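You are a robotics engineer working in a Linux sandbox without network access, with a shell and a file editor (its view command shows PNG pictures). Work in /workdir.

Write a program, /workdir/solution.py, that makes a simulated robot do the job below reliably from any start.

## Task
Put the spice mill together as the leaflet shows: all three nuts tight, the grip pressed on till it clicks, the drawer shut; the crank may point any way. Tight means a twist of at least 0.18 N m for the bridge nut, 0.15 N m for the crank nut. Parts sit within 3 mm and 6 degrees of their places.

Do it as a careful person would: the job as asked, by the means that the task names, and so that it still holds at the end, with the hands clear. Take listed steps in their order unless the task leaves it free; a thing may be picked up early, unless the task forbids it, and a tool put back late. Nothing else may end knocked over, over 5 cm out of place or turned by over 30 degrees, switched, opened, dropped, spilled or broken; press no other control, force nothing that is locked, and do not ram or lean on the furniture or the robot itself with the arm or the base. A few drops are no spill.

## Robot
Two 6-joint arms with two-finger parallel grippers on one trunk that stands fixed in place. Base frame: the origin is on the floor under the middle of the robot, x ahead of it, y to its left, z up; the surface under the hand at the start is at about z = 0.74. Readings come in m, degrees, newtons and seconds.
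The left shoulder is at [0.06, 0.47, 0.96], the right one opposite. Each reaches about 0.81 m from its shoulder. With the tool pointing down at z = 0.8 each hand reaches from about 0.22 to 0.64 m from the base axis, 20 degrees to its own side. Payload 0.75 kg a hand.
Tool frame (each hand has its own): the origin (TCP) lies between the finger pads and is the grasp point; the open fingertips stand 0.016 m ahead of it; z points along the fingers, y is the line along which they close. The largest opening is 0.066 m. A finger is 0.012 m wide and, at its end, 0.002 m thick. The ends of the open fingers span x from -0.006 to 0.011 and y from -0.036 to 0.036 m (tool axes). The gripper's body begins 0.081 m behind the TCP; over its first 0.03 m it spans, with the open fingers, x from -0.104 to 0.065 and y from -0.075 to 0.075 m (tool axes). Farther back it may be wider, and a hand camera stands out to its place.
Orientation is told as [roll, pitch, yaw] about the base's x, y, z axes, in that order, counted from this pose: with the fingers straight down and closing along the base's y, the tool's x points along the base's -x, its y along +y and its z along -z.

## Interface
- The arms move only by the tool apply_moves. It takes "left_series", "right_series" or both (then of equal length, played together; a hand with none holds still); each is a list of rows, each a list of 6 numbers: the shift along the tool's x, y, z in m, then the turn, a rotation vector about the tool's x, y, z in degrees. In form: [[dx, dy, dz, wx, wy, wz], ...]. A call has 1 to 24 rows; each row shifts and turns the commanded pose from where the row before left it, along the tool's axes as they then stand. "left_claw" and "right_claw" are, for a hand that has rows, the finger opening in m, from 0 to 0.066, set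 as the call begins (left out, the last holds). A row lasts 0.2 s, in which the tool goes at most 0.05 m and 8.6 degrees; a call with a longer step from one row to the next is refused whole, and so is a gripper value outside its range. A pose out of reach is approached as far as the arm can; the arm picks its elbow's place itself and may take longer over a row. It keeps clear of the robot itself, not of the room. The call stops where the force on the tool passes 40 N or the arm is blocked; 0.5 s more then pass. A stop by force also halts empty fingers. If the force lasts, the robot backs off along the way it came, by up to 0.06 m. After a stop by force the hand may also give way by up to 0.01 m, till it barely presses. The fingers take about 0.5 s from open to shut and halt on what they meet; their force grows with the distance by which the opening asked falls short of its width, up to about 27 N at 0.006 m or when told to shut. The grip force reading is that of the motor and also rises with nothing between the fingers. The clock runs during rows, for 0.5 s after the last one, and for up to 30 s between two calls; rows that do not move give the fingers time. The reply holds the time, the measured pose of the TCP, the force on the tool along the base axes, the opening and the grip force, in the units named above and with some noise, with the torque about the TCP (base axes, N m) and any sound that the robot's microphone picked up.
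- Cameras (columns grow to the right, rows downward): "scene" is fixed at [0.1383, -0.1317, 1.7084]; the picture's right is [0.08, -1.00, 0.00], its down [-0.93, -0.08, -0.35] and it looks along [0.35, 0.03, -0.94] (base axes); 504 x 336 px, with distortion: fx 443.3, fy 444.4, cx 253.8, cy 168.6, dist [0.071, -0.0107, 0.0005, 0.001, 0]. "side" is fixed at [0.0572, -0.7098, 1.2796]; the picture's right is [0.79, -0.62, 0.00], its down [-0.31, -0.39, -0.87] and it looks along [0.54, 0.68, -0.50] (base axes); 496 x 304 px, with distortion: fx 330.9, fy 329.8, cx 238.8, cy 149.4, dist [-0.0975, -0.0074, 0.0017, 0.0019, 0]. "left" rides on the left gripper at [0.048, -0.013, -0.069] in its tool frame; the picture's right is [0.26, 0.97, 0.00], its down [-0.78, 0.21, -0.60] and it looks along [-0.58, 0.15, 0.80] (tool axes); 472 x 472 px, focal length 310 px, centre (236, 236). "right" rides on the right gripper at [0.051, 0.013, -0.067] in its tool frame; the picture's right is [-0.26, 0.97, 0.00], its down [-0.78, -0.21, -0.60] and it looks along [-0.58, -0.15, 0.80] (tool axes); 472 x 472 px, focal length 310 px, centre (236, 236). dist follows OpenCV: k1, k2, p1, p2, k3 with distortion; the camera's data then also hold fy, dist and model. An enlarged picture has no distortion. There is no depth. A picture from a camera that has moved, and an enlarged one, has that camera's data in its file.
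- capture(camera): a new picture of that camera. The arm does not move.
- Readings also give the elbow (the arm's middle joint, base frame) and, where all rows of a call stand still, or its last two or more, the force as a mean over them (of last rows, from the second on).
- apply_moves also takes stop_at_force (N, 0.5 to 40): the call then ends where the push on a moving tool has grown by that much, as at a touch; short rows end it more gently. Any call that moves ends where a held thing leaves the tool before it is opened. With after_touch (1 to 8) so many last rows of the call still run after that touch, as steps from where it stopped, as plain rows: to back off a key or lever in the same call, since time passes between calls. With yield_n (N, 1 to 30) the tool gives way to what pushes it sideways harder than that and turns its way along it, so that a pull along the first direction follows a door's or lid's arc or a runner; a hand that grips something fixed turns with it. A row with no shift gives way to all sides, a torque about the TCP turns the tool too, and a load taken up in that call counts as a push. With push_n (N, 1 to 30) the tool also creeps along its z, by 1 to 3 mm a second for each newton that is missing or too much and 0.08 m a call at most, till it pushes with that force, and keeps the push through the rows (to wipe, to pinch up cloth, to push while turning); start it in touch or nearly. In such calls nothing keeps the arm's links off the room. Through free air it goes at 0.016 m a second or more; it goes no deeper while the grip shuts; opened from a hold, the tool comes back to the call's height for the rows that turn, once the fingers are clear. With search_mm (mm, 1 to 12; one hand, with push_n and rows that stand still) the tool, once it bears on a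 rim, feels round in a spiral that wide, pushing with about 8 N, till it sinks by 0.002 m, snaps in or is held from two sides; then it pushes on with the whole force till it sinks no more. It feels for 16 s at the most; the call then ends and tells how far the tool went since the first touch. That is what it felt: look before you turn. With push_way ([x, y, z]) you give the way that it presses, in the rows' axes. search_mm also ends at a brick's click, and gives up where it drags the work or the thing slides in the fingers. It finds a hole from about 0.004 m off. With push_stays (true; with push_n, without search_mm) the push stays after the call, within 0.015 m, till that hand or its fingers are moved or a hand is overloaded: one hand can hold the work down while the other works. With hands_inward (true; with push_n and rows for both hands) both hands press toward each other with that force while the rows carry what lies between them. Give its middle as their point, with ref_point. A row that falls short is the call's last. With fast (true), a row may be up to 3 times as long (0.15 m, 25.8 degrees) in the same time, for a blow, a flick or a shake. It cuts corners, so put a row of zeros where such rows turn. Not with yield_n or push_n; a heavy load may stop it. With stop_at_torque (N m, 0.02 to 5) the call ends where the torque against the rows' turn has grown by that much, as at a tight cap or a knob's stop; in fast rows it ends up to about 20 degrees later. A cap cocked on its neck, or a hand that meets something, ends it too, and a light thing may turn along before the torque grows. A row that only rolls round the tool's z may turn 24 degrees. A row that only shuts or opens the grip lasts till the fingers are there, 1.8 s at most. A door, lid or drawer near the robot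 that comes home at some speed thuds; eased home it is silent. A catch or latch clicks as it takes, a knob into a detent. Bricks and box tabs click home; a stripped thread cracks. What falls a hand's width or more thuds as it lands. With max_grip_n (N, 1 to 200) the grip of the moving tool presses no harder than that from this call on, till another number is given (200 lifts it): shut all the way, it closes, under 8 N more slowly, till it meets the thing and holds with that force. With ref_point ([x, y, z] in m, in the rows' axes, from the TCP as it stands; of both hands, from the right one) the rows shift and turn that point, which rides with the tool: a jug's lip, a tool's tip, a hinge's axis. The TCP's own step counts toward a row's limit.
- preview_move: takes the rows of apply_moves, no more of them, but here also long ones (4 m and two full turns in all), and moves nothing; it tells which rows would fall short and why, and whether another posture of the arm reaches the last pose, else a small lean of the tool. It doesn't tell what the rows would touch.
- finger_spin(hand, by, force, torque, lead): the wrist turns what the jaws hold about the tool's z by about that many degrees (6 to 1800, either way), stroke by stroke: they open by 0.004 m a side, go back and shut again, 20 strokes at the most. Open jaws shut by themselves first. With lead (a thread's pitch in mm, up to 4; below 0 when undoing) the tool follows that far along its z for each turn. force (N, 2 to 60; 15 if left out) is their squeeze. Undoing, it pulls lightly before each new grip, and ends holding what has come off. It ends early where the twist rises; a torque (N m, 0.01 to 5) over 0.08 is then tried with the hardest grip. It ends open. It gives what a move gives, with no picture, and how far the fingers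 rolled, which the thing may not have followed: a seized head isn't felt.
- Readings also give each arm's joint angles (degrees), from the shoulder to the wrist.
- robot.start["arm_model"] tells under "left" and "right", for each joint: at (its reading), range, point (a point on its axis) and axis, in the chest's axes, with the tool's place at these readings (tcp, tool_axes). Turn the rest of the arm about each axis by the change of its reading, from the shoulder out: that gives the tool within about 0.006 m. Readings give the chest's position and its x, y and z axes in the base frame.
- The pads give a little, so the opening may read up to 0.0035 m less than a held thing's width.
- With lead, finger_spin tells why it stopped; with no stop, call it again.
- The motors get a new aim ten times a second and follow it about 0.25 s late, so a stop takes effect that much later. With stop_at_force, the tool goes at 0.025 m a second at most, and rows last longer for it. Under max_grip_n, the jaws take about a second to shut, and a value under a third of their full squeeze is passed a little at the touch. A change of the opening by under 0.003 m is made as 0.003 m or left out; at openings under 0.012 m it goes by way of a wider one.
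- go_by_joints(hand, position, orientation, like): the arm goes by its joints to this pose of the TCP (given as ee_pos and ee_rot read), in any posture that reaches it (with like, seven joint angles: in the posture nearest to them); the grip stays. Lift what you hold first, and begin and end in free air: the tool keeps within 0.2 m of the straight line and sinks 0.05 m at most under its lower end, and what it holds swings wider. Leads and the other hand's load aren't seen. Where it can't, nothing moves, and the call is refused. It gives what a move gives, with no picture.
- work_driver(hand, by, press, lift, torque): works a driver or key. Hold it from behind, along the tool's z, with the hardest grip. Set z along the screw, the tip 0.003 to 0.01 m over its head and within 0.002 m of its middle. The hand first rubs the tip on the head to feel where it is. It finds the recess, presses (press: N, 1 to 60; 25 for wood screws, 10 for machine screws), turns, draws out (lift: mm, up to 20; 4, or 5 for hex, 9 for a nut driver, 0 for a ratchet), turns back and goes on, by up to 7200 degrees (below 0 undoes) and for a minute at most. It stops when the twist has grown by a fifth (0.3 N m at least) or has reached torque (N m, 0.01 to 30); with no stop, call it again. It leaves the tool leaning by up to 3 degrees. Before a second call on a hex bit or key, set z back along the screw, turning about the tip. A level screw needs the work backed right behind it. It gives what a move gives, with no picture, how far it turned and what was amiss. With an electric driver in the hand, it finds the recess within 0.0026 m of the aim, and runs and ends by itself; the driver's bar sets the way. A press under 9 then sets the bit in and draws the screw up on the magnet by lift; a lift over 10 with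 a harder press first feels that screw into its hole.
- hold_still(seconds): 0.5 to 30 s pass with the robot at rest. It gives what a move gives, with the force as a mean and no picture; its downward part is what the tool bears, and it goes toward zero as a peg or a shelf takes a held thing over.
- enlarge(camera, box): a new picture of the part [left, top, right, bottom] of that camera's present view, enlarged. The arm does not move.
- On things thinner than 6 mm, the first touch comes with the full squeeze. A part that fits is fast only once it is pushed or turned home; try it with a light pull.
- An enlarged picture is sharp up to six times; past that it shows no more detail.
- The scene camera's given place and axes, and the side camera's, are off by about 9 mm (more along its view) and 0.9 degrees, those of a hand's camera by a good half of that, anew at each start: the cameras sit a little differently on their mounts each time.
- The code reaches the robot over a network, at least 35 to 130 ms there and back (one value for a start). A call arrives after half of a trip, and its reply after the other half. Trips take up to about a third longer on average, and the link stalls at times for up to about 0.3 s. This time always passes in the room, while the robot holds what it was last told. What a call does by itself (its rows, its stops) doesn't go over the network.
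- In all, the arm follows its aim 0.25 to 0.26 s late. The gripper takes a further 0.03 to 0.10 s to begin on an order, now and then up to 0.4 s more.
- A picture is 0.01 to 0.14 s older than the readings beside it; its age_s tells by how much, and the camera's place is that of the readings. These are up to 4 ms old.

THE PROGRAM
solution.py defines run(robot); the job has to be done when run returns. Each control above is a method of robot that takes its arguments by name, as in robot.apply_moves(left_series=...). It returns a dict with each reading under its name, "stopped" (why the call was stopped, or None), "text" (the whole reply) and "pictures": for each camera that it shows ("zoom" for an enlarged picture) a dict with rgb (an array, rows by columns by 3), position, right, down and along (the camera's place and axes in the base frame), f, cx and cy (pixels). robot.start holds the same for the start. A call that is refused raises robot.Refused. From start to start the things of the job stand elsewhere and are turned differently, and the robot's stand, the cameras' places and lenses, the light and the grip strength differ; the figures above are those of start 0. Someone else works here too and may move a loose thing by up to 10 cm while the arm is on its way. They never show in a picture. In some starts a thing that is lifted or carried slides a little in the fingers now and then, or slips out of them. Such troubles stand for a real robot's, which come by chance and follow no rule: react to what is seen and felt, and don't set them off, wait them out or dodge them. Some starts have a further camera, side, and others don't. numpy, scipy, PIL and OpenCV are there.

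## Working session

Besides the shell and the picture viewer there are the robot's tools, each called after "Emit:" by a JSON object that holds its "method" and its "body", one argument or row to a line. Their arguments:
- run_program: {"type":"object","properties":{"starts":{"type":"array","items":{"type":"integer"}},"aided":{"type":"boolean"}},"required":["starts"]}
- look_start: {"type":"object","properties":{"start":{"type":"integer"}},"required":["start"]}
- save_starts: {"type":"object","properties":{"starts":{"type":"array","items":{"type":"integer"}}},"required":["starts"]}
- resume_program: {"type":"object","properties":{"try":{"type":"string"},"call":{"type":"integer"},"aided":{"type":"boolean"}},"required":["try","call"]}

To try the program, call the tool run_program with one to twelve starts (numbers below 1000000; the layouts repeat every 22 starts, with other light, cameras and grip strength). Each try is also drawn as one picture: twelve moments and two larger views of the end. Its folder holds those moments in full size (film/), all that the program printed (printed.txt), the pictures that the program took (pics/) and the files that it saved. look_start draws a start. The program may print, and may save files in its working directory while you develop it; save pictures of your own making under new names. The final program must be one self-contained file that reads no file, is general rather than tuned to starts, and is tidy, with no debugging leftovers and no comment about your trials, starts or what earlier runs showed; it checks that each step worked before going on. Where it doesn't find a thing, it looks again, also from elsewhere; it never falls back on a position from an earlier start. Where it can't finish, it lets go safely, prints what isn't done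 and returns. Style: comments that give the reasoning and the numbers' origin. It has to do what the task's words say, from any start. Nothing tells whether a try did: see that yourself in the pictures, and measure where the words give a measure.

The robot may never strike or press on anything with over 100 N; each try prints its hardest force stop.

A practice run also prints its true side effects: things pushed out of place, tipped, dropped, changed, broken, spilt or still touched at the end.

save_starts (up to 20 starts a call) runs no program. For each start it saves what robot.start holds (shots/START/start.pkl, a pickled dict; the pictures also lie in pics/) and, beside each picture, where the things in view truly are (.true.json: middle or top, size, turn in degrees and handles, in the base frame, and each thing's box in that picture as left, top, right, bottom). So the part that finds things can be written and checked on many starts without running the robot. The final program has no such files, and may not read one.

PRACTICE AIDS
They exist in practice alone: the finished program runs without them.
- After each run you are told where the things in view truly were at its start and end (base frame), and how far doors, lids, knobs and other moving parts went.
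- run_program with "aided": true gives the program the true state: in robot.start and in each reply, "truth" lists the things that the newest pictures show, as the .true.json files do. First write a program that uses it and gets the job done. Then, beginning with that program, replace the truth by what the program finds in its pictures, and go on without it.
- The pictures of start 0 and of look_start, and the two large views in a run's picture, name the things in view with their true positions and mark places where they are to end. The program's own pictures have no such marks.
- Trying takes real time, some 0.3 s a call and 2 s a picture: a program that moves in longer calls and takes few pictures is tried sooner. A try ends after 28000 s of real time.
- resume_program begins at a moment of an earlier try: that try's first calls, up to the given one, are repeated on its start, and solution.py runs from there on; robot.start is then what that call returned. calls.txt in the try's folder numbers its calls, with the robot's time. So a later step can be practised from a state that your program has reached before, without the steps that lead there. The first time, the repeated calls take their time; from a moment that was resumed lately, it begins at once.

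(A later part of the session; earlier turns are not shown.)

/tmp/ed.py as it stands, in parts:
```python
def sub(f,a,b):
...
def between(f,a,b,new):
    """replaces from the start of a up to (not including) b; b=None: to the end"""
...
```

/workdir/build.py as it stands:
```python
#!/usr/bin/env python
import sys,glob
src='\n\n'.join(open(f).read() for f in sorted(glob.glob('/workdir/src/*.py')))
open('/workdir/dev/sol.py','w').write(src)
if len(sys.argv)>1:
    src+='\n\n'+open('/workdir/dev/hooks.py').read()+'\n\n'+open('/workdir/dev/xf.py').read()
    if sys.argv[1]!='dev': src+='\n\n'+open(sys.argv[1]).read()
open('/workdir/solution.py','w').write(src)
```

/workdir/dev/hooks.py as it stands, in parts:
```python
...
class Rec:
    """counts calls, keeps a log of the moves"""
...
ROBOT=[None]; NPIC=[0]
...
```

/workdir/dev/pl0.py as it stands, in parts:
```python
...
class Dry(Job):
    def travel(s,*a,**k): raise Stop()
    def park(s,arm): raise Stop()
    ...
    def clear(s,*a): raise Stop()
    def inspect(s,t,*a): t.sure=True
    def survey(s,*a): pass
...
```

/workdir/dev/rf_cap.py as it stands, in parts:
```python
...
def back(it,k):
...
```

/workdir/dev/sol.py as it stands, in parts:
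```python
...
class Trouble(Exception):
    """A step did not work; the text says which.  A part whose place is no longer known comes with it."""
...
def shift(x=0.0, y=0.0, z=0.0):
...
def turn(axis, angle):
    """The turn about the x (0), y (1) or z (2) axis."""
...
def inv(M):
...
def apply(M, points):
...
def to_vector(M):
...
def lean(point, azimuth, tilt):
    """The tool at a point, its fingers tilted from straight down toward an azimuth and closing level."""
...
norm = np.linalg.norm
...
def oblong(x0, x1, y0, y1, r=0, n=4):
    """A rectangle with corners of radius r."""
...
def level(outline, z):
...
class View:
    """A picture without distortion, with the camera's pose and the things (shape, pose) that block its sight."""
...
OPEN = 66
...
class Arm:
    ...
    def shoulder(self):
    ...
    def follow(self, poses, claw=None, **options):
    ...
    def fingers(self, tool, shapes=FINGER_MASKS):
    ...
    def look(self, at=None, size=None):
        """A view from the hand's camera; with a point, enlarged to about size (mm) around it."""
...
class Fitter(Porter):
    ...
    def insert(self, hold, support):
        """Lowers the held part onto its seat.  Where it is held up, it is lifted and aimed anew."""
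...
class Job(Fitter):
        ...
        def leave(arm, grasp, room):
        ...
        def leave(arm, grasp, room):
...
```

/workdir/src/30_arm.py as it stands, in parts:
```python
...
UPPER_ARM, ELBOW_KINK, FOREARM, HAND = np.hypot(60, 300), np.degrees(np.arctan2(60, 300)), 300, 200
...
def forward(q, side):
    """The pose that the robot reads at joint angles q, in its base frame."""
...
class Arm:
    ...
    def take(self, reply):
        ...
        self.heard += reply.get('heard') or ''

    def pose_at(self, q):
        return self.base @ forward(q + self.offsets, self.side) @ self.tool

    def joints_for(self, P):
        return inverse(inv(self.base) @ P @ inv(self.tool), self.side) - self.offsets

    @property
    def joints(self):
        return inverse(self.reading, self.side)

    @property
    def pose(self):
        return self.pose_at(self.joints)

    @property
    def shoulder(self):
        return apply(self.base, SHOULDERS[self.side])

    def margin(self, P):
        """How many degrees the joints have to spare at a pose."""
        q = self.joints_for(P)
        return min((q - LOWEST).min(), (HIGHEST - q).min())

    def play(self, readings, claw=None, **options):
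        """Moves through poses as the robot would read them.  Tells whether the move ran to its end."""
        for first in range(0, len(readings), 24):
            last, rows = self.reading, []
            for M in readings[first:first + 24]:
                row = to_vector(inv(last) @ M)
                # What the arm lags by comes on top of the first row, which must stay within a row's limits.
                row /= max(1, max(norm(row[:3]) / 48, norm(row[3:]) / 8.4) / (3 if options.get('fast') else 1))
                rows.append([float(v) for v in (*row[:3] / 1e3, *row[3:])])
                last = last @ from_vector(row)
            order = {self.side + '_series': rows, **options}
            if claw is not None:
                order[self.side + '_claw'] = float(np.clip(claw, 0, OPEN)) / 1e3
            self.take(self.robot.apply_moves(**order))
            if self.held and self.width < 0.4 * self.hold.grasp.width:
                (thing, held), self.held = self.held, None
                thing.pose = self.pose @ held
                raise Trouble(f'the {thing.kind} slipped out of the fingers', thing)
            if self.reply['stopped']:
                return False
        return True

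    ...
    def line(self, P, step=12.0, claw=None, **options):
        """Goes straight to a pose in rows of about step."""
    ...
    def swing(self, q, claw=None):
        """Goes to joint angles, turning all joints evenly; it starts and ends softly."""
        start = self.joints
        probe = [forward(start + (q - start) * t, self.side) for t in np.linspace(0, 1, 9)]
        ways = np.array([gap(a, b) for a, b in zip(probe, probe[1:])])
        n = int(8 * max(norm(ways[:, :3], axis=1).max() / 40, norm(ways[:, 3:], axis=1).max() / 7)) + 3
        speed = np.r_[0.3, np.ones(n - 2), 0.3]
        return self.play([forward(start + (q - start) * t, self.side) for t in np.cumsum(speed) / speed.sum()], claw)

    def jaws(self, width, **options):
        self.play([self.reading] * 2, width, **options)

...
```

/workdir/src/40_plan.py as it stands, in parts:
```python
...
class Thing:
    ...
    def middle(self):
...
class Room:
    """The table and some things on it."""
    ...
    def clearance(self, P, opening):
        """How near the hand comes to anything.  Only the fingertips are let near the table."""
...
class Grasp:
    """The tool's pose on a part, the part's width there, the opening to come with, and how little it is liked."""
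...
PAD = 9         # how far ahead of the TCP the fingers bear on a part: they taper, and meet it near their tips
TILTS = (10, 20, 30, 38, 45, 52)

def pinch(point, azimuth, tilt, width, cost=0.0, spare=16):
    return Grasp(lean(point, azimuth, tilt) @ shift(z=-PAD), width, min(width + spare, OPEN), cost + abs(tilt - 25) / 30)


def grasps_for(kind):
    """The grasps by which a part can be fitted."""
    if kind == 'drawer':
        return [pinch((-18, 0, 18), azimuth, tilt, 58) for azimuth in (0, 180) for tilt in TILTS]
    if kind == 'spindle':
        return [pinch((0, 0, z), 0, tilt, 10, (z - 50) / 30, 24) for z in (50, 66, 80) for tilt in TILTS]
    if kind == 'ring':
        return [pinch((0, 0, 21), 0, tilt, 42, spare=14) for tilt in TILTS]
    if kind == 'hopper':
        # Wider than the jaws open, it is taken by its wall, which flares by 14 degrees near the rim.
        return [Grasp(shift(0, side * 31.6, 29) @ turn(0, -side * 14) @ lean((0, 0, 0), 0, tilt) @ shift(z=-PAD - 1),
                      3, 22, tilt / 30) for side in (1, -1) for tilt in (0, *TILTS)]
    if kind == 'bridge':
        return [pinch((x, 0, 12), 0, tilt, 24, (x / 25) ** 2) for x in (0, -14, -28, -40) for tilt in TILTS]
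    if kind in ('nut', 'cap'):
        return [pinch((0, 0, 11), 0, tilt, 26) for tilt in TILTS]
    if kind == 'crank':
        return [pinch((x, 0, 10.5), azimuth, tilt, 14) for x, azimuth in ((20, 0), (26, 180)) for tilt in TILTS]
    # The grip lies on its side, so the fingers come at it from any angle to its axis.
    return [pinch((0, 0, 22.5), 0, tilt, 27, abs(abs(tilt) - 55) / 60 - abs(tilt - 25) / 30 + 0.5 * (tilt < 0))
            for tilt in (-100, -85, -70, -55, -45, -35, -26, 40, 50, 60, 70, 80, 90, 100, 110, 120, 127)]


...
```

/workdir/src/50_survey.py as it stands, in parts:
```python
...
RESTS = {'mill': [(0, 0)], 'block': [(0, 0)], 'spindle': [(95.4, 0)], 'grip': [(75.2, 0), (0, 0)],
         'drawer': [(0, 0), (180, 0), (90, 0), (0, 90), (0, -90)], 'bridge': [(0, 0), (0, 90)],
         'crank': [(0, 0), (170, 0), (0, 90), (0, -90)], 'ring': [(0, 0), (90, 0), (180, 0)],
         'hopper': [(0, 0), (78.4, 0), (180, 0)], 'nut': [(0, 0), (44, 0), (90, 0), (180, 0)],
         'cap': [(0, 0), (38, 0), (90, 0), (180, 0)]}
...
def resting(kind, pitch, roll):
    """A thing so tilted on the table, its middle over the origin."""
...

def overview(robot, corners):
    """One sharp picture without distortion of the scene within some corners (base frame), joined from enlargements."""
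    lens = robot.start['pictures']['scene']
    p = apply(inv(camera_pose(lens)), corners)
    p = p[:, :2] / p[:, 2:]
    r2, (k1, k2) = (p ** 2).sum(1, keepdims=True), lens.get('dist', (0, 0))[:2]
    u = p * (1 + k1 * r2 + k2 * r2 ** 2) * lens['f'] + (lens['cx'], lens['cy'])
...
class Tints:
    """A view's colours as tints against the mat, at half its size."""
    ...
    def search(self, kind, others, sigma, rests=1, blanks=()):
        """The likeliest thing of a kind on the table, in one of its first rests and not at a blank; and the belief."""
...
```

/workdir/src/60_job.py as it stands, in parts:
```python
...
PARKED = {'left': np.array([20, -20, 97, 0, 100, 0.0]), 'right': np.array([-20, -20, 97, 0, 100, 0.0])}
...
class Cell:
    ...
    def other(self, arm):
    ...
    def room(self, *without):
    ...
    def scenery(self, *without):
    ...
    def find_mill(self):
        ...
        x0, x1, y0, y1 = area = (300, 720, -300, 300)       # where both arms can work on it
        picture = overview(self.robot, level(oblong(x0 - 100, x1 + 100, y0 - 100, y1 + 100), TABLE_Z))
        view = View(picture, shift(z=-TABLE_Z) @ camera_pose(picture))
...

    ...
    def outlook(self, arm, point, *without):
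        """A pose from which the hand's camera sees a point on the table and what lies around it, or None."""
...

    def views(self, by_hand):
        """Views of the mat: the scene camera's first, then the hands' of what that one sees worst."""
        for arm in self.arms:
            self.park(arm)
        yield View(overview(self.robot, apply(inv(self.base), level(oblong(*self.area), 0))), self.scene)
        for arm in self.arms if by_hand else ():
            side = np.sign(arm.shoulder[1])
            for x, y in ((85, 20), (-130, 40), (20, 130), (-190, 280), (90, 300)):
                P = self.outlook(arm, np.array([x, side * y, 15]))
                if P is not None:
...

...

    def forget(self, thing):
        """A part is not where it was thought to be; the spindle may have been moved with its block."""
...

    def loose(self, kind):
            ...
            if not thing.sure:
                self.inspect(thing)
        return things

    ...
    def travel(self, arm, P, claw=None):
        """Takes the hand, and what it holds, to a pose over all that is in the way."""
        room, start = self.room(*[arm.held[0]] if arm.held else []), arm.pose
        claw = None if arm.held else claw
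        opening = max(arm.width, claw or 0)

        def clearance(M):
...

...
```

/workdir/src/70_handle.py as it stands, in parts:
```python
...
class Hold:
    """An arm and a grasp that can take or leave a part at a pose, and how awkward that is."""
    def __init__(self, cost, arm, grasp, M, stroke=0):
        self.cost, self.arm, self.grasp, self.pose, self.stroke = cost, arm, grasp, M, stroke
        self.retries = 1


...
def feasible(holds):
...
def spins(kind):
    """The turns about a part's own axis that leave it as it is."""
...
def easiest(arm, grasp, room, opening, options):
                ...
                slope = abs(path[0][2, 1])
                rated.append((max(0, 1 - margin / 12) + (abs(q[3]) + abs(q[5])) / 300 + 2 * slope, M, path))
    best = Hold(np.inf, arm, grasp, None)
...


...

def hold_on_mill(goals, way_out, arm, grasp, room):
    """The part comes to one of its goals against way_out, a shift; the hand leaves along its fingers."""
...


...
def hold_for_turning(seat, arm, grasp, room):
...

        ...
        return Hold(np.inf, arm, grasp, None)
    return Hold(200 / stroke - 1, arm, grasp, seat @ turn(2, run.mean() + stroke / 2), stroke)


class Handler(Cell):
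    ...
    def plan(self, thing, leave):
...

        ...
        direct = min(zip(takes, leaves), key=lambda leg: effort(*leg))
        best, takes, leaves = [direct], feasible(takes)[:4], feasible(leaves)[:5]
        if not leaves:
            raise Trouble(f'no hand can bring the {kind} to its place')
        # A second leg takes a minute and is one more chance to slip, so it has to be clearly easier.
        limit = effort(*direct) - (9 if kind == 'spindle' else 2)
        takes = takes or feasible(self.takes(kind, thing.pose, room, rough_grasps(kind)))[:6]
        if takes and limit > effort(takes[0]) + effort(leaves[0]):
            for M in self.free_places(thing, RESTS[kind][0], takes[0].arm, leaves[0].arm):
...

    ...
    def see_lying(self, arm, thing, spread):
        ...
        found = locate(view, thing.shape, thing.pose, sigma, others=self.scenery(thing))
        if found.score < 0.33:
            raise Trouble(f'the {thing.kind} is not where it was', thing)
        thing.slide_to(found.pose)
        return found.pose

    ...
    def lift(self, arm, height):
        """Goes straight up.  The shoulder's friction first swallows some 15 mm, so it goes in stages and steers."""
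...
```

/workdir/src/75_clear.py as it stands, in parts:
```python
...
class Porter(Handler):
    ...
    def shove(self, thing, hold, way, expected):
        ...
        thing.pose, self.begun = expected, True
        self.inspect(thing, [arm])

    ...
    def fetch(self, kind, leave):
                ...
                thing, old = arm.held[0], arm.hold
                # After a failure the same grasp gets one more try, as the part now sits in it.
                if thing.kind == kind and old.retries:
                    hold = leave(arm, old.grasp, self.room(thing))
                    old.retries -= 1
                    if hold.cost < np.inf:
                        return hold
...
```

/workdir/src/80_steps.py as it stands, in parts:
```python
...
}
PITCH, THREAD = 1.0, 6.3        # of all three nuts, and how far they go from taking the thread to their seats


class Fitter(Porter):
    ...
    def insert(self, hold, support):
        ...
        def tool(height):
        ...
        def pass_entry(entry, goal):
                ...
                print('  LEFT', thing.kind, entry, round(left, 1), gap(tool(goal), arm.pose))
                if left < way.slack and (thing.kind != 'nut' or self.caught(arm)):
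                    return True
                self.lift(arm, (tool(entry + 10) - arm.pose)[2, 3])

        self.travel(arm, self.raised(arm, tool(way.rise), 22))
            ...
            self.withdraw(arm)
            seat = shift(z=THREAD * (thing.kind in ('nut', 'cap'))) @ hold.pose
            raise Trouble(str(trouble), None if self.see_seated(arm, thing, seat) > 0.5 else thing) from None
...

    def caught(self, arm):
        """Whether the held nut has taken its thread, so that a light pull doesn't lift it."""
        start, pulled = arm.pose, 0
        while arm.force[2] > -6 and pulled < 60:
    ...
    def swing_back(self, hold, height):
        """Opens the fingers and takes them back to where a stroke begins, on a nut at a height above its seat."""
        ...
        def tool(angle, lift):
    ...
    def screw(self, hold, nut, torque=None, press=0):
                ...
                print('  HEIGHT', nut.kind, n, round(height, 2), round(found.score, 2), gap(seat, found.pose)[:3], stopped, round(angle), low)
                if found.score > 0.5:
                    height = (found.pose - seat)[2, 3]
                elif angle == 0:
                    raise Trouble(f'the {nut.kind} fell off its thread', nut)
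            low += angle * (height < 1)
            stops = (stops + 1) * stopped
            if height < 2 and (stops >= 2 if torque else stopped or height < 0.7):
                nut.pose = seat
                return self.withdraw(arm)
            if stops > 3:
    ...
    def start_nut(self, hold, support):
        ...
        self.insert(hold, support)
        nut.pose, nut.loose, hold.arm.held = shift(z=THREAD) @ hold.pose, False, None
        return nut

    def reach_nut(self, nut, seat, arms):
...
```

```bash
cd /workdir/dev; cat ed.py
python - <<'E'
from ed import *
# ---- elbow
sub('30_arm.py','''    def play(self''','''    def strain(self, P):
        """Grows as the elbow straightens: a step outward then also moves the hand up or down, by up to seven times."""
        return max(1 / np.sin(np.radians(max(self.joints_for(P)[2] - ELBOW_KINK, 5)) / 2) / 3 - 0.7, 0)

    def play(self''')
sub('30_arm.py','''        """Goes to joint angles, turning all joints evenly; it starts and ends softly."""
        start = self.joints
''','''        """Goes to joint angles, turning all joints evenly; it starts and ends softly."""
        start = self.joints
''')
sub('30_arm.py','''    def jaws(self''','''    @property
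    def overstretched(self):
        """Whether the elbow has gone through straight; it can't fold from there."""
        return self.reply[self.side + '_joint angles'][3] < ELBOW_KINK + 1

    def jump(self, q):
        """Goes to joint angles by the robot's own way, which also brings an overstretched elbow back."""
        M, mirror = forward(q, self.side), -1 if self.side == 'left' else 1
        angles = Rotation.from_matrix(M[:3, :3] @ np.diag([-1, 1, -1])).as_euler('xyz', degrees=True)
        like = np.insert(q * (mirror, 1, 1, mirror, 1, mirror), 2, 0)
        self.take(self.robot.go_by_joints(hand=self.side, position=list(M[:3, 3] / 1e3), orientation=list(angles),
                                          like=list(like)))

    def jaws(self''')
sub('60_job.py','''        """Takes the hand, and what it holds, to a pose over all that is in the way."""
''','''        """Takes the hand, and what it holds, to a pose over all that is in the way."""
        if arm.overstretched:
            arm.line(shift(z=max(300 - arm.pose[2, 3], 0)) @ arm.pose)
            arm.jump(PARKED[arm.side])
''')
sub('70_handle.py','''                rated.append((max(0, 1 - margin / 12) + (abs(q[3]) + abs(q[5])) / 300 + 2 * slope, M, path))''',
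'''                cost = max(0, 1 - margin / 12, arm.strain(path[0])) + (abs(q[3]) + abs(q[5])) / 300 + 2 * slope
                rated.append((cost, M, path))''')
sub('70_handle.py','''    return Hold(200 / stroke - 1, arm, grasp, seat @ turn(2, run.mean() + stroke / 2), stroke)''',
'''    begin, end = (seat @ turn(2, run.mean() + k * stroke / 2) for k in (1, -1))
    return Hold(200 / stroke - 1 + max(arm.strain(M @ grasp.pose) for M in (begin, end)), arm, grasp, begin, stroke)''')
E
cat > x12.py <<'E'
def run(robot):
    robot=ROBOT[0]=Rec(robot); job=Job(robot); 
    for arm in job.arms:
        arm.swing(PARKED[arm.side]); print(arm.reply[arm.side+'_joint angles'], arm.joints)
        q=PARKED[arm.side].copy(); q[1:5]=35,25,0,80
        arm.swing(q); print(arm.reply[arm.side+'_joint angles'], arm.joints)
        d=arm.pose[:3,3]-200*arm.pose[:3,2]-arm.shoulder; d/=norm(d)
        for k in range(6):
            arm.line(shift(*d*8)@arm.pose,4); print(k,arm.reply[arm.side+'_joint angles'], arm.joints)
            arm.line(shift(*-d*(6 if k%2 else 12))@arm.pose,4); print(k,arm.reply[arm.side+'_joint angles'], arm.joints)
            if arm.overstretched and k>2: break
        arm.line(shift(*-d*15)@arm.pose,4); print(arm.overstretched,arm.reply[arm.side+'_joint angles'], arm.joints)
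        arm.jump(PARKED[arm.side]); print(arm.overstretched,arm.reply[arm.side+'_joint angles'], arm.joints, robot.text[:300])
E
cd ..; ./build.py dev/x12.py
```

```text
def sub(f,a,b):
    f='/workdir/src/'+f; s=open(f).read(); assert s.count(a)==1,(f,a,s.count(a)); open(f,'w').write(s.replace(a,b))
def between(f,a,b,new):
    """replaces from the start of a up to (not including) b; b=None: to the end"""
    f='/workdir/src/'+f; s=open(f).read(); assert s.count(a)==1,(f,a,s.count(a)); i=s.index(a); j=len(s) if b is None else s.index(b,i+1); open(f,'w').write(s[:i]+new+s[j:])
```

Emit:
{"method": "run_program", "body": {
  "starts": [4],
  "aided": true
}}

```text
start 4: the program ran to its end; ended at 48 s after 32 calls; force stops 0; side effects: none; picture: runs/038_start4/film.png
truly, at the start (base frame, m): spice drawer middle [0.524, -0.171, 0.756], turned 22.0 degrees; burr spindle middle [0.697, 0.129, 0.805], turned -90.0 degrees; ring burr middle [0.487, 0.367, 0.753], turned -27.0 degrees; copper hopper middle [0.543, 0.259, 0.757], turned -71.0 degrees; mill bridge middle [0.638, -0.199, 0.747], turned -85.0 degrees; mill crank middle [0.469, 0.136, 0.752], turned 64.0 degrees; bridge nut middle [0.492, -0.322, 0.748], turned 177.0 degrees; bridge nut middle [0.559, -0.314, 0.748], turned 114.0 degrees; crank nut middle [0.44, -0.237, 0.749], turned 49.0 degrees; crank grip middle [0.397, -0.133, 0.752], turned 170.0 degrees; spindle block middle [0.697, 0.129, 0.749], turned -90.0 degrees
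truly, at the end (base frame, m): spice drawer middle [0.524, -0.171, 0.756], turned 22.0 degrees; burr spindle middle [0.697, 0.129, 0.805], turned -90.0 degrees; ring burr middle [0.487, 0.367, 0.753], turned -27.0 degrees; copper hopper middle [0.543, 0.259, 0.757], turned -71.0 degrees; mill bridge middle [0.638, -0.199, 0.747], turned -85.0 degrees; mill crank middle [0.469, 0.136, 0.752], turned 64.0 degrees; bridge nut middle [0.492, -0.322, 0.748], turned 177.0 degrees; bridge nut middle [0.559, -0.314, 0.748], turned 114.0 degrees; crank nut middle [0.44, -0.237, 0.749], turned 49.0 degrees; crank grip middle [0.397, -0.133, 0.752], turned 170.0 degrees; drip dish middle [0.387, 0.54, 0.748], turned -90.0 degrees; tank lid middle [0.372, 0.72, 0.753], turned -90.0 degrees; steel infuser middle [0.497, 0.51, 0.763], turned -90.0 degrees; small oak shelf middle [0.489, 0.66, 0.747], turned -90.0 degrees
, -0.1, 80.3, 0.0] [19.82 34.94 25.43  0.15 80.22 -0.09]
4 [-19.8, 30.2, 0.0, 37.3, -0.1, 74.3, 0.0] [19.85 30.   37.57  0.07 74.13  0.02]
5 [-19.8, 32.4, 0.0, 30.7, -0.1, 77.7, 0.0] [19.79 32.06 31.1   0.17 77.44 -0.12]
5 [-19.8, 30.9, 0.0, 36.1, -0.1, 74.8, 0.0] [19.82 30.7  36.31  0.09 74.7  -0.  ]
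False [-19.8, 25.5, 0.0, 46.9, -0.1, 69.4, 0.0] [19.83 25.4  46.91  0.09 69.39 -0.01]
False [-20.1, -19.0, 0.0, 96.8, -0.1, 99.8, -0.2] [ 20.01 -19.1   96.9    0.1   99.8    0.12] t: 25.0
left_ee_pos: [0.3043, 0.5593, 1.1267]
left_ee_rot: [0.1, -2.4, 19.9]
left_ft_force: [1.0, 1.1, 1.9]
left_wrist_torque: [0.04, -0.06, -0.05]
left_gripper_width: 0.0659
left_grasp_force: 0.1
left_joint angles: [-20.1, -19.0, 0.0, 96.8, -0.1, 99.8, -0.2]
left_elbow: [0.0209, 0.456, 1.2631]
righ
[-21.1, -19.2, 0.0, 96.8, 0.9, 100.1, -1.2] [-21.15 -19.38  96.89   0.97 100.01  -1.18]
[-20.2, 35.3, 0.0, 24.4, 0.1, 80.7, -0.2] [-20.21  34.89  25.03   0.14  80.38  -0.19]
0 [-20.2, 39.4, 0.0, 16.0, 0.1, 84.7, -0.2] [-20.22  38.88  16.98   0.14  84.24  -0.18]
0 [-20.2, 32.4, 0.0, 32.5, 0.1, 76.3, -0.2] [-20.21  32.26  32.58   0.13  76.35  -0.19]
1 [-20.1, 36.4, 0.0, 22.2, 0.1, 81.7, -0.1] [-20.12  35.89  23.11   0.01  81.3   -0.02]
1 [-20.1, 33.2, 0.0, 31.1, 0.1, 77.3, -0.1] [-20.13  33.    31.36   0.08  77.14  -0.12]
2 [-20.1, 36.9, 0.0, 21.0, 0.1, 82.5, -0.1] [-20.11  36.66  21.34   0.    82.3   -0.01]
2 [-20.1, 30.8, 0.0, 36.0, 0.1, 74.7, -0.2] [-20.14  30.58  36.27   0.09  74.55  -0.14]
3 [-20.1, 33.7, 0.0, 27.3, 0.1, 79.2, -0.1] [-20.13  33.77  27.1    0.08  79.43  -0.11]
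3 [-20.1, 32.3, 0.0, 33.1, 0.1, 76.2, -0.1] [-20.13  32.09  33.39   0.08  76.11  -0.12]
4 [-20.1, 35.4, 0.0, 24.1, 0.1, 80.7, -0.1] [-20.12  35.21  24.43   0.08  80.56  -0.11]
4 [-20.1, 30.4, 0.0, 36.9, 0.1, 74.4, -0.1] [-20.11  30.15  37.16   0.07  74.19  -0.11]
5 [-20.1, 32.9, 0.0, 29.0, 0.0, 78.4, -0.1] [-20.05  32.65  29.28  -0.03  78.26   0.04]
5 [-20.1, 31.8, 0.0, 34.0, 0.0, 75.8, -0.1] [-20.05  31.47  34.46   0.03  75.57  -0.04]
False [-20.1, 25.6, 0.0, 46.5, 0.1, 69.4, -0.1] [-20.07  25.49  46.71   0.05  69.31  -0.07]
False [-20.0, -19.1, 0.0, 97.1, 0.0, 99.6, -0.1] [-20.06 -19.15  97.11   0.    99.63  -0.06] t: 48.4
left_ee_pos: [0.3019, 0.558, 1.1256]
left_ee_rot: [0.0, -2.1, 19.8]
left_ft_force: [0.2, 0.3, 0.8]
left_wrist_torque: [0.0, -0.02, -0.02]
left_gripper_width: 0.0659
left_grasp_force: 0.0
left_joint angles: [-20.0, -19.4, 0.0, 97.4, 0.0, 99.9, -0.2]
left_elbow: [0.0191, 0.455, 1.263]
right_ee
```

```bash
cd /workdir; sed -i 's/shift(\*d\*8)/shift(*d*25)/; s/(6 if k%2 else 12)/(3 if k%2 else 6)/; s/, robot.text\[:300\]//' dev/x12.py; ./build.py dev/x12.py
```

```text
(no output)
```

Emit:
{"method": "run_program", "body": {
  "starts": [4],
  "aided": true
}}

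```text
start 4: the program ran to its end; ended at 56 s after 32 calls; force stops 0; side effects: none; picture: runs/039_start4/film.png
truly, at the start (base frame, m): spice drawer middle [0.524, -0.171, 0.756], turned 22.0 degrees; burr spindle middle [0.697, 0.129, 0.805], turned -90.0 degrees; ring burr middle [0.487, 0.367, 0.753], turned -27.0 degrees; copper hopper middle [0.543, 0.259, 0.757], turned -71.0 degrees; mill bridge middle [0.638, -0.199, 0.747], turned -85.0 degrees; mill crank middle [0.469, 0.136, 0.752], turned 64.0 degrees; bridge nut middle [0.492, -0.322, 0.748], turned 177.0 degrees; bridge nut middle [0.559, -0.314, 0.748], turned 114.0 degrees; crank nut middle [0.44, -0.237, 0.749], turned 49.0 degrees; crank grip middle [0.397, -0.133, 0.752], turned 170.0 degrees; spindle block middle [0.697, 0.129, 0.749], turned -90.0 degrees
truly, at the end (base frame, m): spice drawer middle [0.524, -0.171, 0.756], turned 22.0 degrees; burr spindle middle [0.697, 0.129, 0.805], turned -90.0 degrees; ring burr middle [0.487, 0.367, 0.753], turned -27.0 degrees; copper hopper middle [0.543, 0.259, 0.757], turned -71.0 degrees; mill bridge middle [0.638, -0.199, 0.747], turned -85.0 degrees; mill crank middle [0.469, 0.136, 0.752], turned 64.0 degrees; bridge nut middle [0.492, -0.322, 0.748], turned 177.0 degrees; bridge nut middle [0.559, -0.314, 0.748], turned 114.0 degrees; crank nut middle [0.44, -0.237, 0.749], turned 49.0 degrees; crank grip middle [0.397, -0.133, 0.752], turned 170.0 degrees; drip dish middle [0.387, 0.54, 0.748], turned -90.0 degrees; tank lid middle [0.372, 0.72, 0.753], turned -90.0 degrees; steel infuser middle [0.497, 0.51, 0.763], turned -90.0 degrees; small oak shelf middle [0.489, 0.66, 0.747], turned -90.0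 degrees
1  0.07]
0 [-20.0, 34.3, 0.0, 28.6, 0.2, 78.5, -0.1] [20.04 34.18 28.84 -0.23 78.38  0.08]
1 [-20.0, 40.2, 0.0, 14.7, 0.2, 85.7, 0.0] [19.97 39.58 15.85 -0.18 85.18 -0.01]
1 [-20.0, 37.8, 0.0, 21.7, 0.2, 82.1, -0.1] [19.99 37.71 21.63 -0.2  82.16  0.02]
2 [-20.0, 39.5, 0.0, 16.1, 0.2, 85.1, -0.1] [19.97 38.9  17.11 -0.18 84.49 -0.  ]
2 [-20.0, 35.1, 0.0, 27.5, 0.2, 79.2, -0.1] [20.01 34.86 27.76 -0.21 79.08  0.05]
3 [-20.0, 40.6, 0.0, 13.6, 0.2, 86.3, 0.0] [20.   39.56 15.6  -0.2  85.25  0.01]
3 [-20.0, 38.3, 0.0, 20.7, 0.2, 82.8, -0.1] [19.99 37.85 21.53 -0.19 82.42  0.01]
4 [-20.0, 39.5, 0.0, 15.8, 0.2, 85.3, -0.1] [19.99 38.83 16.98 -0.2  84.68  0.01]
4 [-20.0, 34.9, 0.0, 27.8, 0.2, 79.2, -0.1] [19.99 34.72 28.06 -0.2  79.13  0.03]
5 [-20.0, 40.6, 0.0, 13.5, 0.2, 86.4, 0.0] [19.98 40.99 12.54 -0.19 86.97 -0.01]
5 [-20.0, 38.2, 0.0, 20.8, 0.2, 82.9, -0.1] [20.01 38.04 21.04 -0.21 82.72  0.03]
False [-20.0, 28.8, 0.0, 39.4, 0.2, 73.5, -0.1] [19.99 28.7  39.57 -0.21 73.53  0.05]
False [-20.2, -19.1, 0.0, 96.9, 0.0, 99.7, -0.3] [ 20.22 -19.2   96.97  -0.01  99.73   0.32]
[-21.2, -19.5, 0.0, 96.9, 0.9, 99.7, -1.2] [-21.23 -19.57  96.97   0.98  99.72  -1.17]
[-20.1, 36.2, 0.0, 23.8, -0.1, 80.9, 0.1] [-20.04  35.88  24.37  -0.1   80.66   0.14]
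0 [-20.0, 37.5, 0.0, 20.5, -0.1, 82.5, 0.1] [-20.03  37.2   20.92  -0.11  82.28   0.14]
0 [-20.0, 35.0, 0.0, 27.9, -0.1, 78.8, 0.1] [-20.01  34.93  27.92  -0.12  78.84   0.17]
1 [-20.0, 39.3, 0.0, 16.7, -0.1, 84.4, 0.2] [-20.03  38.76  17.66  -0.07  83.98   0.21]
1 [-20.0, 38.1, 0.0, 21.3, -0.1, 82.0, 0.1] [-20.07  37.86  21.65   0.02  81.79   0.1 ]
2 [-20.0, 37.8, 0.0, 19.4, -0.1, 83.2, 0.2] [-20.02  37.51  19.93  -0.08  82.96   0.22]
2 [-20.0, 34.4, 0.0, 28.8, -0.1, 78.2, 0.1] [-20.01  33.98  29.46  -0.02  77.86   0.15]
3 [-20.0, 39.3, 0.0, 16.7, -0.1, 84.6, 0.2] [-20.    38.79  17.57  -0.09  84.14   0.24]
3 [-20.0, 39.5, 0.0, 19.0, -0.1, 83.5, 0.2] [-20.    39.45  18.94  -0.09  83.51   0.25]
4 [-20.0, 39.0, 0.0, 18.9, -0.1, 83.4, 0.2] [-19.98  38.54  19.8   -0.1   82.95   0.26]
4 [-20.0, 35.5, 0.0, 26.8, -0.1, 79.3, 0.2] [-19.99  35.17  27.25  -0.1   79.07   0.26]
5 [-20.0, 39.0, 0.0, 17.0, -0.1, 84.5, 0.2] [-19.98  38.21  18.39  -0.1   83.7    0.26]
5 [-20.0, 37.1, 0.0, 23.1, -0.1, 81.3, 0.2] [-19.98  36.99  23.27  -0.1   81.24   0.27]
False [-20.0, 28.7, 0.0, 40.6, -0.1, 72.5, 0.2] [-19.98  28.43  40.98  -0.04  72.29   0.18]
False [-20.2, -19.1, 0.0, 97.1, 0.0, 99.7, 0.0] [-20.18 -19.21  97.19  -0.    99.62   0.02]
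```

```bash
cd /workdir; cut -c1-170 runs/039_start4/printed.txt | head -30
```

```text
[-21.5, -19.3, 0.0, 97.1, 1.4, 99.7, -1.1] [ 21.53 -19.38  97.12  -1.38  99.69   1.1 ]
[-20.0, 35.6, 0.0, 24.1, 0.2, 81.0, -0.1] [20.05 35.33 24.47 -0.23 80.9   0.07]
0 [-20.0, 38.5, 0.0, 18.4, 0.2, 83.7, -0.1] [20.06 38.18 18.91 -0.24 83.51  0.07]
0 [-20.0, 34.3, 0.0, 28.6, 0.2, 78.5, -0.1] [20.04 34.18 28.84 -0.23 78.38  0.08]
1 [-20.0, 40.2, 0.0, 14.7, 0.2, 85.7, 0.0] [19.97 39.58 15.85 -0.18 85.18 -0.01]
1 [-20.0, 37.8, 0.0, 21.7, 0.2, 82.1, -0.1] [19.99 37.71 21.63 -0.2  82.16  0.02]
2 [-20.0, 39.5, 0.0, 16.1, 0.2, 85.1, -0.1] [19.97 38.9  17.11 -0.18 84.49 -0.  ]
2 [-20.0, 35.1, 0.0, 27.5, 0.2, 79.2, -0.1] [20.01 34.86 27.76 -0.21 79.08  0.05]
3 [-20.0, 40.6, 0.0, 13.6, 0.2, 86.3, 0.0] [20.   39.56 15.6  -0.2  85.25  0.01]
3 [-20.0, 38.3, 0.0, 20.7, 0.2, 82.8, -0.1] [19.99 37.85 21.53 -0.19 82.42  0.01]
4 [-20.0, 39.5, 0.0, 15.8, 0.2, 85.3, -0.1] [19.99 38.83 16.98 -0.2  84.68  0.01]
4 [-20.0, 34.9, 0.0, 27.8, 0.2, 79.2, -0.1] [19.99 34.72 28.06 -0.2  79.13  0.03]
5 [-20.0, 40.6, 0.0, 13.5, 0.2, 86.4, 0.0] [19.98 40.99 12.54 -0.19 86.97 -0.01]
5 [-20.0, 38.2, 0.0, 20.8, 0.2, 82.9, -0.1] [20.01 38.04 21.04 -0.21 82.72  0.03]
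False [-20.0, 28.8, 0.0, 39.4, 0.2, 73.5, -0.1] [19.99 28.7  39.57 -0.21 73.53  0.05]
False [-20.2, -19.1, 0.0, 96.9, 0.0, 99.7, -0.3] [ 20.22 -19.2   96.97  -0.01  99.73   0.32]
[-21.2, -19.5, 0.0, 96.9, 0.9, 99.7, -1.2] [-21.23 -19.57  96.97   0.98  99.72  -1.17]
[-20.1, 36.2, 0.0, 23.8, -0.1, 80.9, 0.1] [-20.04  35.88  24.37  -0.1   80.66   0.14]
0 [-20.0, 37.5, 0.0, 20.5, -0.1, 82.5, 0.1] [-20.03  37.2   20.92  -0.11  82.28   0.14]
0 [-20.0, 35.0, 0.0, 27.9, -0.1, 78.8, 0.1] [-20.01  34.93  27.92  -0.12  78.84   0.17]
1 [-20.0, 39.3, 0.0, 16.7, -0.1, 84.4, 0.2] [-20.03  38.76  17.66  -0.07  83.98   0.21]
1 [-20.0, 38.1, 0.0, 21.3, -0.1, 82.0, 0.1] [-20.07  37.86  21.65   0.02  81.79   0.1 ]
2 [-20.0, 37.8, 0.0, 19.4, -0.1, 83.2, 0.2] [-20.02  37.51  19.93  -0.08  82.96   0.22]
2 [-20.0, 34.4, 0.0, 28.8, -0.1, 78.2, 0.1] [-20.01  33.98  29.46  -0.02  77.86   0.15]
3 [-20.0, 39.3, 0.0, 16.7, -0.1, 84.6, 0.2] [-20.    38.79  17.57  -0.09  84.14   0.24]
3 [-20.0, 39.5, 0.0, 19.0, -0.1, 83.5, 0.2] [-20.    39.45  18.94  -0.09  83.51   0.25]
4 [-20.0, 39.0, 0.0, 18.9, -0.1, 83.4, 0.2] [-19.98  38.54  19.8   -0.1   82.95   0.26]
4 [-20.0, 35.5, 0.0, 26.8, -0.1, 79.3, 0.2] [-19.99  35.17  27.25  -0.1   79.07   0.26]
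5 [-20.0, 39.0, 0.0, 17.0, -0.1, 84.5, 0.2] [-19.98  38.21  18.39  -0.1   83.7    0.26]
5 [-20.0, 37.1, 0.0, 23.1, -0.1, 81.3, 0.2] [-19.98  36.99  23.27  -0.1   81.24   0.27]
```

```bash
cd /workdir/dev; python - <<'E'
from ed import *
sub('80_steps.py','''                if left < way.slack and (thing.kind != 'nut' or self.caught(arm)):
                    return True
                self.lift(arm, (tool(entry + 10) - arm.pose)[2, 3])
''','''                if left < way.slack and (thing.kind not in THREADED or self.take_thread(arm)):
                    return True
                self.lift(arm, (tool(entry + 10) - arm.pose)[2, 3])
                arm.line(shift(z=max((arm.pose - tool(0))[2, 3], entry + 6)) @ tool(0), 5)
''')
sub('80_steps.py','''PITCH, THREAD = 1.0, 6.3        # of all three nuts, and how far they go from taking the thread to their seats
''','''THREADED = 'nut', 'cap'
PITCH, THREAD = 1.0, 6.1        # of all three nuts, and how far they go from taking the thread to their seats
FIRST_TURN = 32
''')
sub('80_steps.py','''THREAD * (thing.kind in ('nut', 'cap'))''','''THREAD * (thing.kind in THREADED)''')
sub('80_steps.py','''    def caught(self, arm):
        """Whether the held nut has taken its thread, so that a light pull doesn't lift it."""
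''','''    def take_thread(self, arm):
        """Gives the held nut its first turn, and tells whether it has taken the thread.  A pull would lift the spindle."""
        start, (nut, held) = arm.pose, arm.held
        axis = shift(*(start @ held)[:3, 3])
        arm.follow([axis @ turn(2, -a) @ inv(axis) @ start for a in np.linspace(0, FIRST_TURN, 9)[1:]])
        drift = (arm.pose @ held - axis)[:3, 3]
        print('    first turn', drift, arm.force)
        return self.caught(arm) if nut.kind == 'nut' else norm(drift[:2]) < 2.5 and drift[2] > -3.5

    def caught(self, arm):
        """Whether the held part is fast, so that a light pull doesn't lift it."""
''')
sub('80_steps.py','''                if found.score > 0.5:
                    height = (found.pose - seat)[2, 3]
                elif angle == 0:
                    raise Trouble(f'the {nut.kind} fell off its thread', nut)
''','''                # Counting turns is the finer measure; the picture tells when the nut hasn't followed the fingers.
                if found.score > 0.5 and abs((found.pose - seat)[2, 3] - 1 - height) > 3:
                    height = (found.pose - seat)[2, 3] - 1
                elif found.score <= 0.5 and angle == 0:
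                    raise Trouble(f'the {nut.kind} fell off its thread', nut)
''')
sub('80_steps.py','''            if height < 2 and (stops >= 2 if torque else stopped or height < 0.7):
                nut.pose = seat
''','''            if height < 3 and (stops >= 2 if torque else stopped or height < 0.8):
                nut.pose = seat
''')
sub('80_steps.py','''        nut.pose, nut.loose, hold.arm.held = shift(z=THREAD) @ hold.pose, False, None
        return nut
''','''        nut.pose, nut.loose, hold.arm.held = shift(z=THREAD - PITCH * FIRST_TURN / 360) @ hold.pose, False, None
        self.swing_back(hold, THREAD)
        return nut
''')
# ---- looking at parts
sub('70_handle.py','''        if found.score < 0.33:
            raise Trouble(f'the {thing.kind} is not where it was', thing)
''','''        if found.count < 20:        # out of this camera's sight
            return thing.pose
        if found.score < 0.33:
            raise Trouble(f'the {thing.kind} is not where it was', thing)
''')
between('60_job.py','    def inspect(','    def forget(','''    def inspect(self, thing):
        """Finds where a part has got to and on which side it lies: from close by, or else with the scene camera."""
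        arms = sorted((arm for arm in self.arms if not arm.held), key=lambda arm: norm(arm.shoulder - thing.middle))
        for arm in arms:
            P = self.outlook(arm, thing.middle, thing)
            if P is not None:
                self.park(self.other(arm))
                self.travel(arm, P, OPEN)
                view = arm.look(thing.middle, 2 * thing.shape.radius + 90)
                break
        else:
            view = self.overview(oblong(-60, 60, -60, 60) + thing.middle[:2])
        belief, seen = Tints(view, self.area).search(thing.kind, self.scenery(thing), (4, 4, 1.5, 0.5, 0.5, 8), None)
        print('inspect', thing.kind, round(belief, 2), seen and to_vector(seen.pose))
        if belief < 0.3:
            self.blanks.append((thing.kind, thing.middle))
            raise Trouble(f'the {thing.kind} is not where it seemed to be', thing)
        thing.pose, thing.sure = seen.pose, True

''')
sub('60_job.py','''    def views(self, by_hand):
        """Views of the mat: the scene camera's first, then the hands' of what that one sees worst."""
        for arm in self.arms:
            self.park(arm)
        yield View(overview(self.robot, apply(inv(self.base), level(oblong(*self.area), 0))), self.scene)
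        for arm in self.arms if by_hand else ():
            side = np.sign(arm.shoulder[1])
            for x, y in ((85, 20), (-130, 40), (20, 130), (-190, 280), (90, 300)):
''','''    def overview(self, corners):
        """The scene camera's view of a part of the mat."""
        for arm in self.arms:
            self.park(arm)
        return View(mosaic(self.robot, apply(inv(self.base), level(corners, 0))), self.scene)

    def views(self, by_hand):
        """Views of the mat: the scene camera's first, then the hands' of what that one sees worst."""
        yield self.overview(oblong(*self.area))
        for arm in (arm for arm in self.arms if by_hand and not arm.held):
            side = np.sign(arm.shoulder[1])
            for x, y in ((85, 20), (-130, 40), (20, 130), (-190, 280), (90, 300)):
''')
sub('60_job.py','picture = overview(self.robot,','picture = mosaic(self.robot,')
sub('50_survey.py','def overview(robot, corners):','def mosaic(robot, corners):')
sub('75_clear.py','self.inspect(thing, [arm])','self.inspect(thing)')
# ---- lying spindle
sub('40_plan.py','''        return [pinch((0, 0, z), 0, tilt, 10, (z - 50) / 30, 24) for z in (50, 66, 80) for tilt in TILTS]
''','''        # Should it have fallen over, it is taken near its cone, where it lies highest, and with the very fingertips.
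        return ([pinch((0, 0, z), 0, tilt, 10, (z - 50) / 30, 24) for z in (50, 66, 80) for tilt in TILTS]
                + [pinch((0, 0, z), 0, tilt, 10, 1.5, 24, 2.5) for z in (38, 50) for tilt in (45, 52, 60, 68)])
''')
sub('40_plan.py','''def pinch(point, azimuth, tilt, width, cost=0.0, spare=16):
    return Grasp(lean(point, azimuth, tilt) @ shift(z=-PAD), width, min(width + spare, OPEN), cost + abs(tilt - 25) / 30)
''','''def pinch(point, azimuth, tilt, width, cost=0.0, spare=16, back=0.0):
    M = lean(point, azimuth, tilt) @ shift(z=-PAD - back)
    return Grasp(M, width, min(width + spare, OPEN), cost + abs(tilt - 25) / 30)
''')
sub('70_handle.py','''        best, takes, leaves = [direct], feasible(takes)[:4], feasible(leaves)[:5]
        if not leaves:
            raise Trouble(f'no hand can bring the {kind} to its place')
''','''        best, takes, leaves = [direct], feasible(takes)[:4], feasible(leaves)
        if not leaves:
            raise Trouble(f'no hand can bring the {kind} to its place')
        leaves = [hold for hold in leaves if off_the_table(kind, hold.grasp)][:5]
''')
sub('70_handle.py','''        if takes and limit > effort''','''        if takes and leaves and limit > effort''')
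sub('70_handle.py','''def hold_on_mill(''','''def off_the_table(kind, grasp):
    """Whether a grasp keeps the hand off the table, with the part in its first rest."""
    poses = [resting(kind, *RESTS[kind][0]) @ turn(2, spin) @ grasp.pose for spin in spins(kind)]
    return any(abs(P[2, 1]) < 0.3 and Room([]).clearance(P, grasp.opening) > 2.5 for P in poses)


def hold_on_mill(''')
# the spindle keeps its grasp
sub('70_handle.py','''        self.retries = 1
''','''        self.failures = 0
''')
sub('75_clear.py','''                # After a failure the same grasp gets one more try, as the part now sits in it.
                if thing.kind == kind and old.retries:
                    hold = leave(arm, old.grasp, self.room(thing))
                    old.retries -= 1
''','''                # After a failure the same grasp gets one more try; more for the spindle, which can't stand on the table.
                if thing.kind == kind and old.failures < (4 if kind == 'spindle' else 1):
                    hold = leave(arm, old.grasp, self.room(thing))
                    old.failures += 1
''')
E
grep -n "overview" ../src/*.py off.py pl0.py | head; cat off.py pl0.py
```

```text
../src/60_job.py:33:        """Finds the mill in the overview, and so where the robot and the scene camera stand in its frame."""
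../src/60_job.py:118:    def overview(self, corners):
../src/60_job.py:126:        yield self.overview(oblong(*self.area))
../src/60_job.py:183:            view = self.overview(oblong(-60, 60, -60, 60) + thing.middle[:2])
from od import *
class Fake:
    def __init__(s,i): s.start=pickle.load(open(f'/workdir/shots/{i}/start.pkl','rb'))
def cell_for(i,cls=None):
    c=(cls or globals().get('Job',Handler))(Fake(i)); p,th=over(i); W=inv(th[0][1])
    if not any(k=='block' for k,M in th): th+=[('block',M@shift(z=-18)) for k,M in th if k=='spindle']
    for a in c.arms: a.base=W
    c.base=c.stand.pose=W; c.area=(190+W[0,3],260,-470,470)
    for k,M in th[1:]: c.things.append(Thing(k,W@M))
    M=pickle.load(open('/workdir/dev/leaf.pkl','rb'))[i]; c.things.append(Thing('leaflet',shift(-3,0,-4.3)@M))
    return c
SEAT={'drawer':shift(-6,0,7.5),'spindle':shift(z=58),'ring':shift(z=58),'hopper':shift(z=74),'bridge':shift(z=108)@turn(2,90)}
def upto(c,kind):
    nuts=[shift(0,48,122),shift(0,-48,122)]
    for k in ['drawer','spindle','ring','hopper','bridge','nut','crank']:
        if k==kind: break
        for t in c.things:
            if t.kind==k: t.pose=SEAT[k] if k!='nut' else nuts.pop(); t.loose=False
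    return c
from off import *
import io,contextlib,time
class Stop(Exception): pass
class Dry(Job):
    def travel(s,*a,**k): raise Stop()
    def park(s,arm): raise Stop()
    def insert(s,*a): raise Stop()
    def clear(s,*a): raise Stop()
    def inspect(s,t,*a): t.sure=True
    def survey(s,*a): pass
    def pick(s,thing,hold):
        thing.pose=hold.pose; hold.arm.held=thing,inv(hold.grasp.pose); hold.arm.hold=hold; hold.arm.width=hold.grasp.width
        s.line+=f' {thing.kind[:3]}:{hold.arm.side[0].upper()}{180-slant(hold.grasp.pose):.0f}:{hold.cost:.1f}'
    def set_down(s,hold):
        t=hold.arm.held[0]; t.pose=hold.pose; hold.arm.held=None; s.line+=f'>({t.middle[0]:.0f},{t.middle[1]:.0f})'
        if abs(slant(hold.pose)-RESTS[t.kind][0][0])>1:
            s.line+=f'~{slant(hold.pose):.0f}'; r=min(RESTS[t.kind],key=lambda r:abs(slant(resting(t.kind,*r))-slant(hold.pose))); t.pose=shift(*t.middle[:2])@turn(2,heading(hold.pose[:2,1])-90)@resting(t.kind,*r)
    def shove(s,t,hold,way,exp):
        s.line+=f' PUSH {t.kind}{hold.arm.side[0].upper()}{180-slant(hold.pose):.0f}:{hold.cost:.1f}({t.middle[0]:.0f},{t.middle[1]:.0f})'; t.pose=exp; s.line+=f'>({t.middle[0]:.0f},{t.middle[1]:.0f})'
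    def fetch(s,kind,leave):
        s.h=h=super().fetch(kind,leave); s.line+=f',{h.cost:.1f}'+(f'/{h.stroke}' if h.stroke else ''); return h
def dry(i,prep=None,steps=range(1,13)):
    c=cell_for(i,Dry); c.line=f'{i:2d} '; t0=time.time(); nuts=list(NUT_SEATS)
    if prep: prep(c)
    for n,(name,step) in enumerate(c.steps()):
        if n in (9,) or n not in steps: continue
        try:
            with contextlib.redirect_stdout(io.StringIO()): step()
        except Trouble as e:
            c.line+=' XX '+str(e); kind=[0,'drawer',0,'spindle','ring','hopper','bridge','nut','nut',0,'crank','cap','grip'][n]; t=[t for t in c.things if t.kind==kind and t.loose][0]; h=None
        except Stop as e:
            if n==2: continue
            h=c.h; t=h.arm.held[0]; h.arm.held=None
        t.loose=False; t.pose=nuts.pop(0) if t.kind=='nut' else CAP_SEAT if t.kind=='cap' else SEAT.get(t.kind) if t.kind in SEAT else h.pose if h else CRANK_SEAT@turn(2,165)
        if t.kind=='crank': c.team=h.team if h else c.teamwork(t.pose); c.line+=f'@{heading(t.pose[:2,0]):.0f}'
        c.line+='|'
    print(c.line,f'{time.time()-t0:.0f}s',flush=True)
if __name__=='__main__':
    from multiprocessing import Pool
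    Pool(2).map(dry,list(map(int,sys.argv[1:])) or range(20),1)
```

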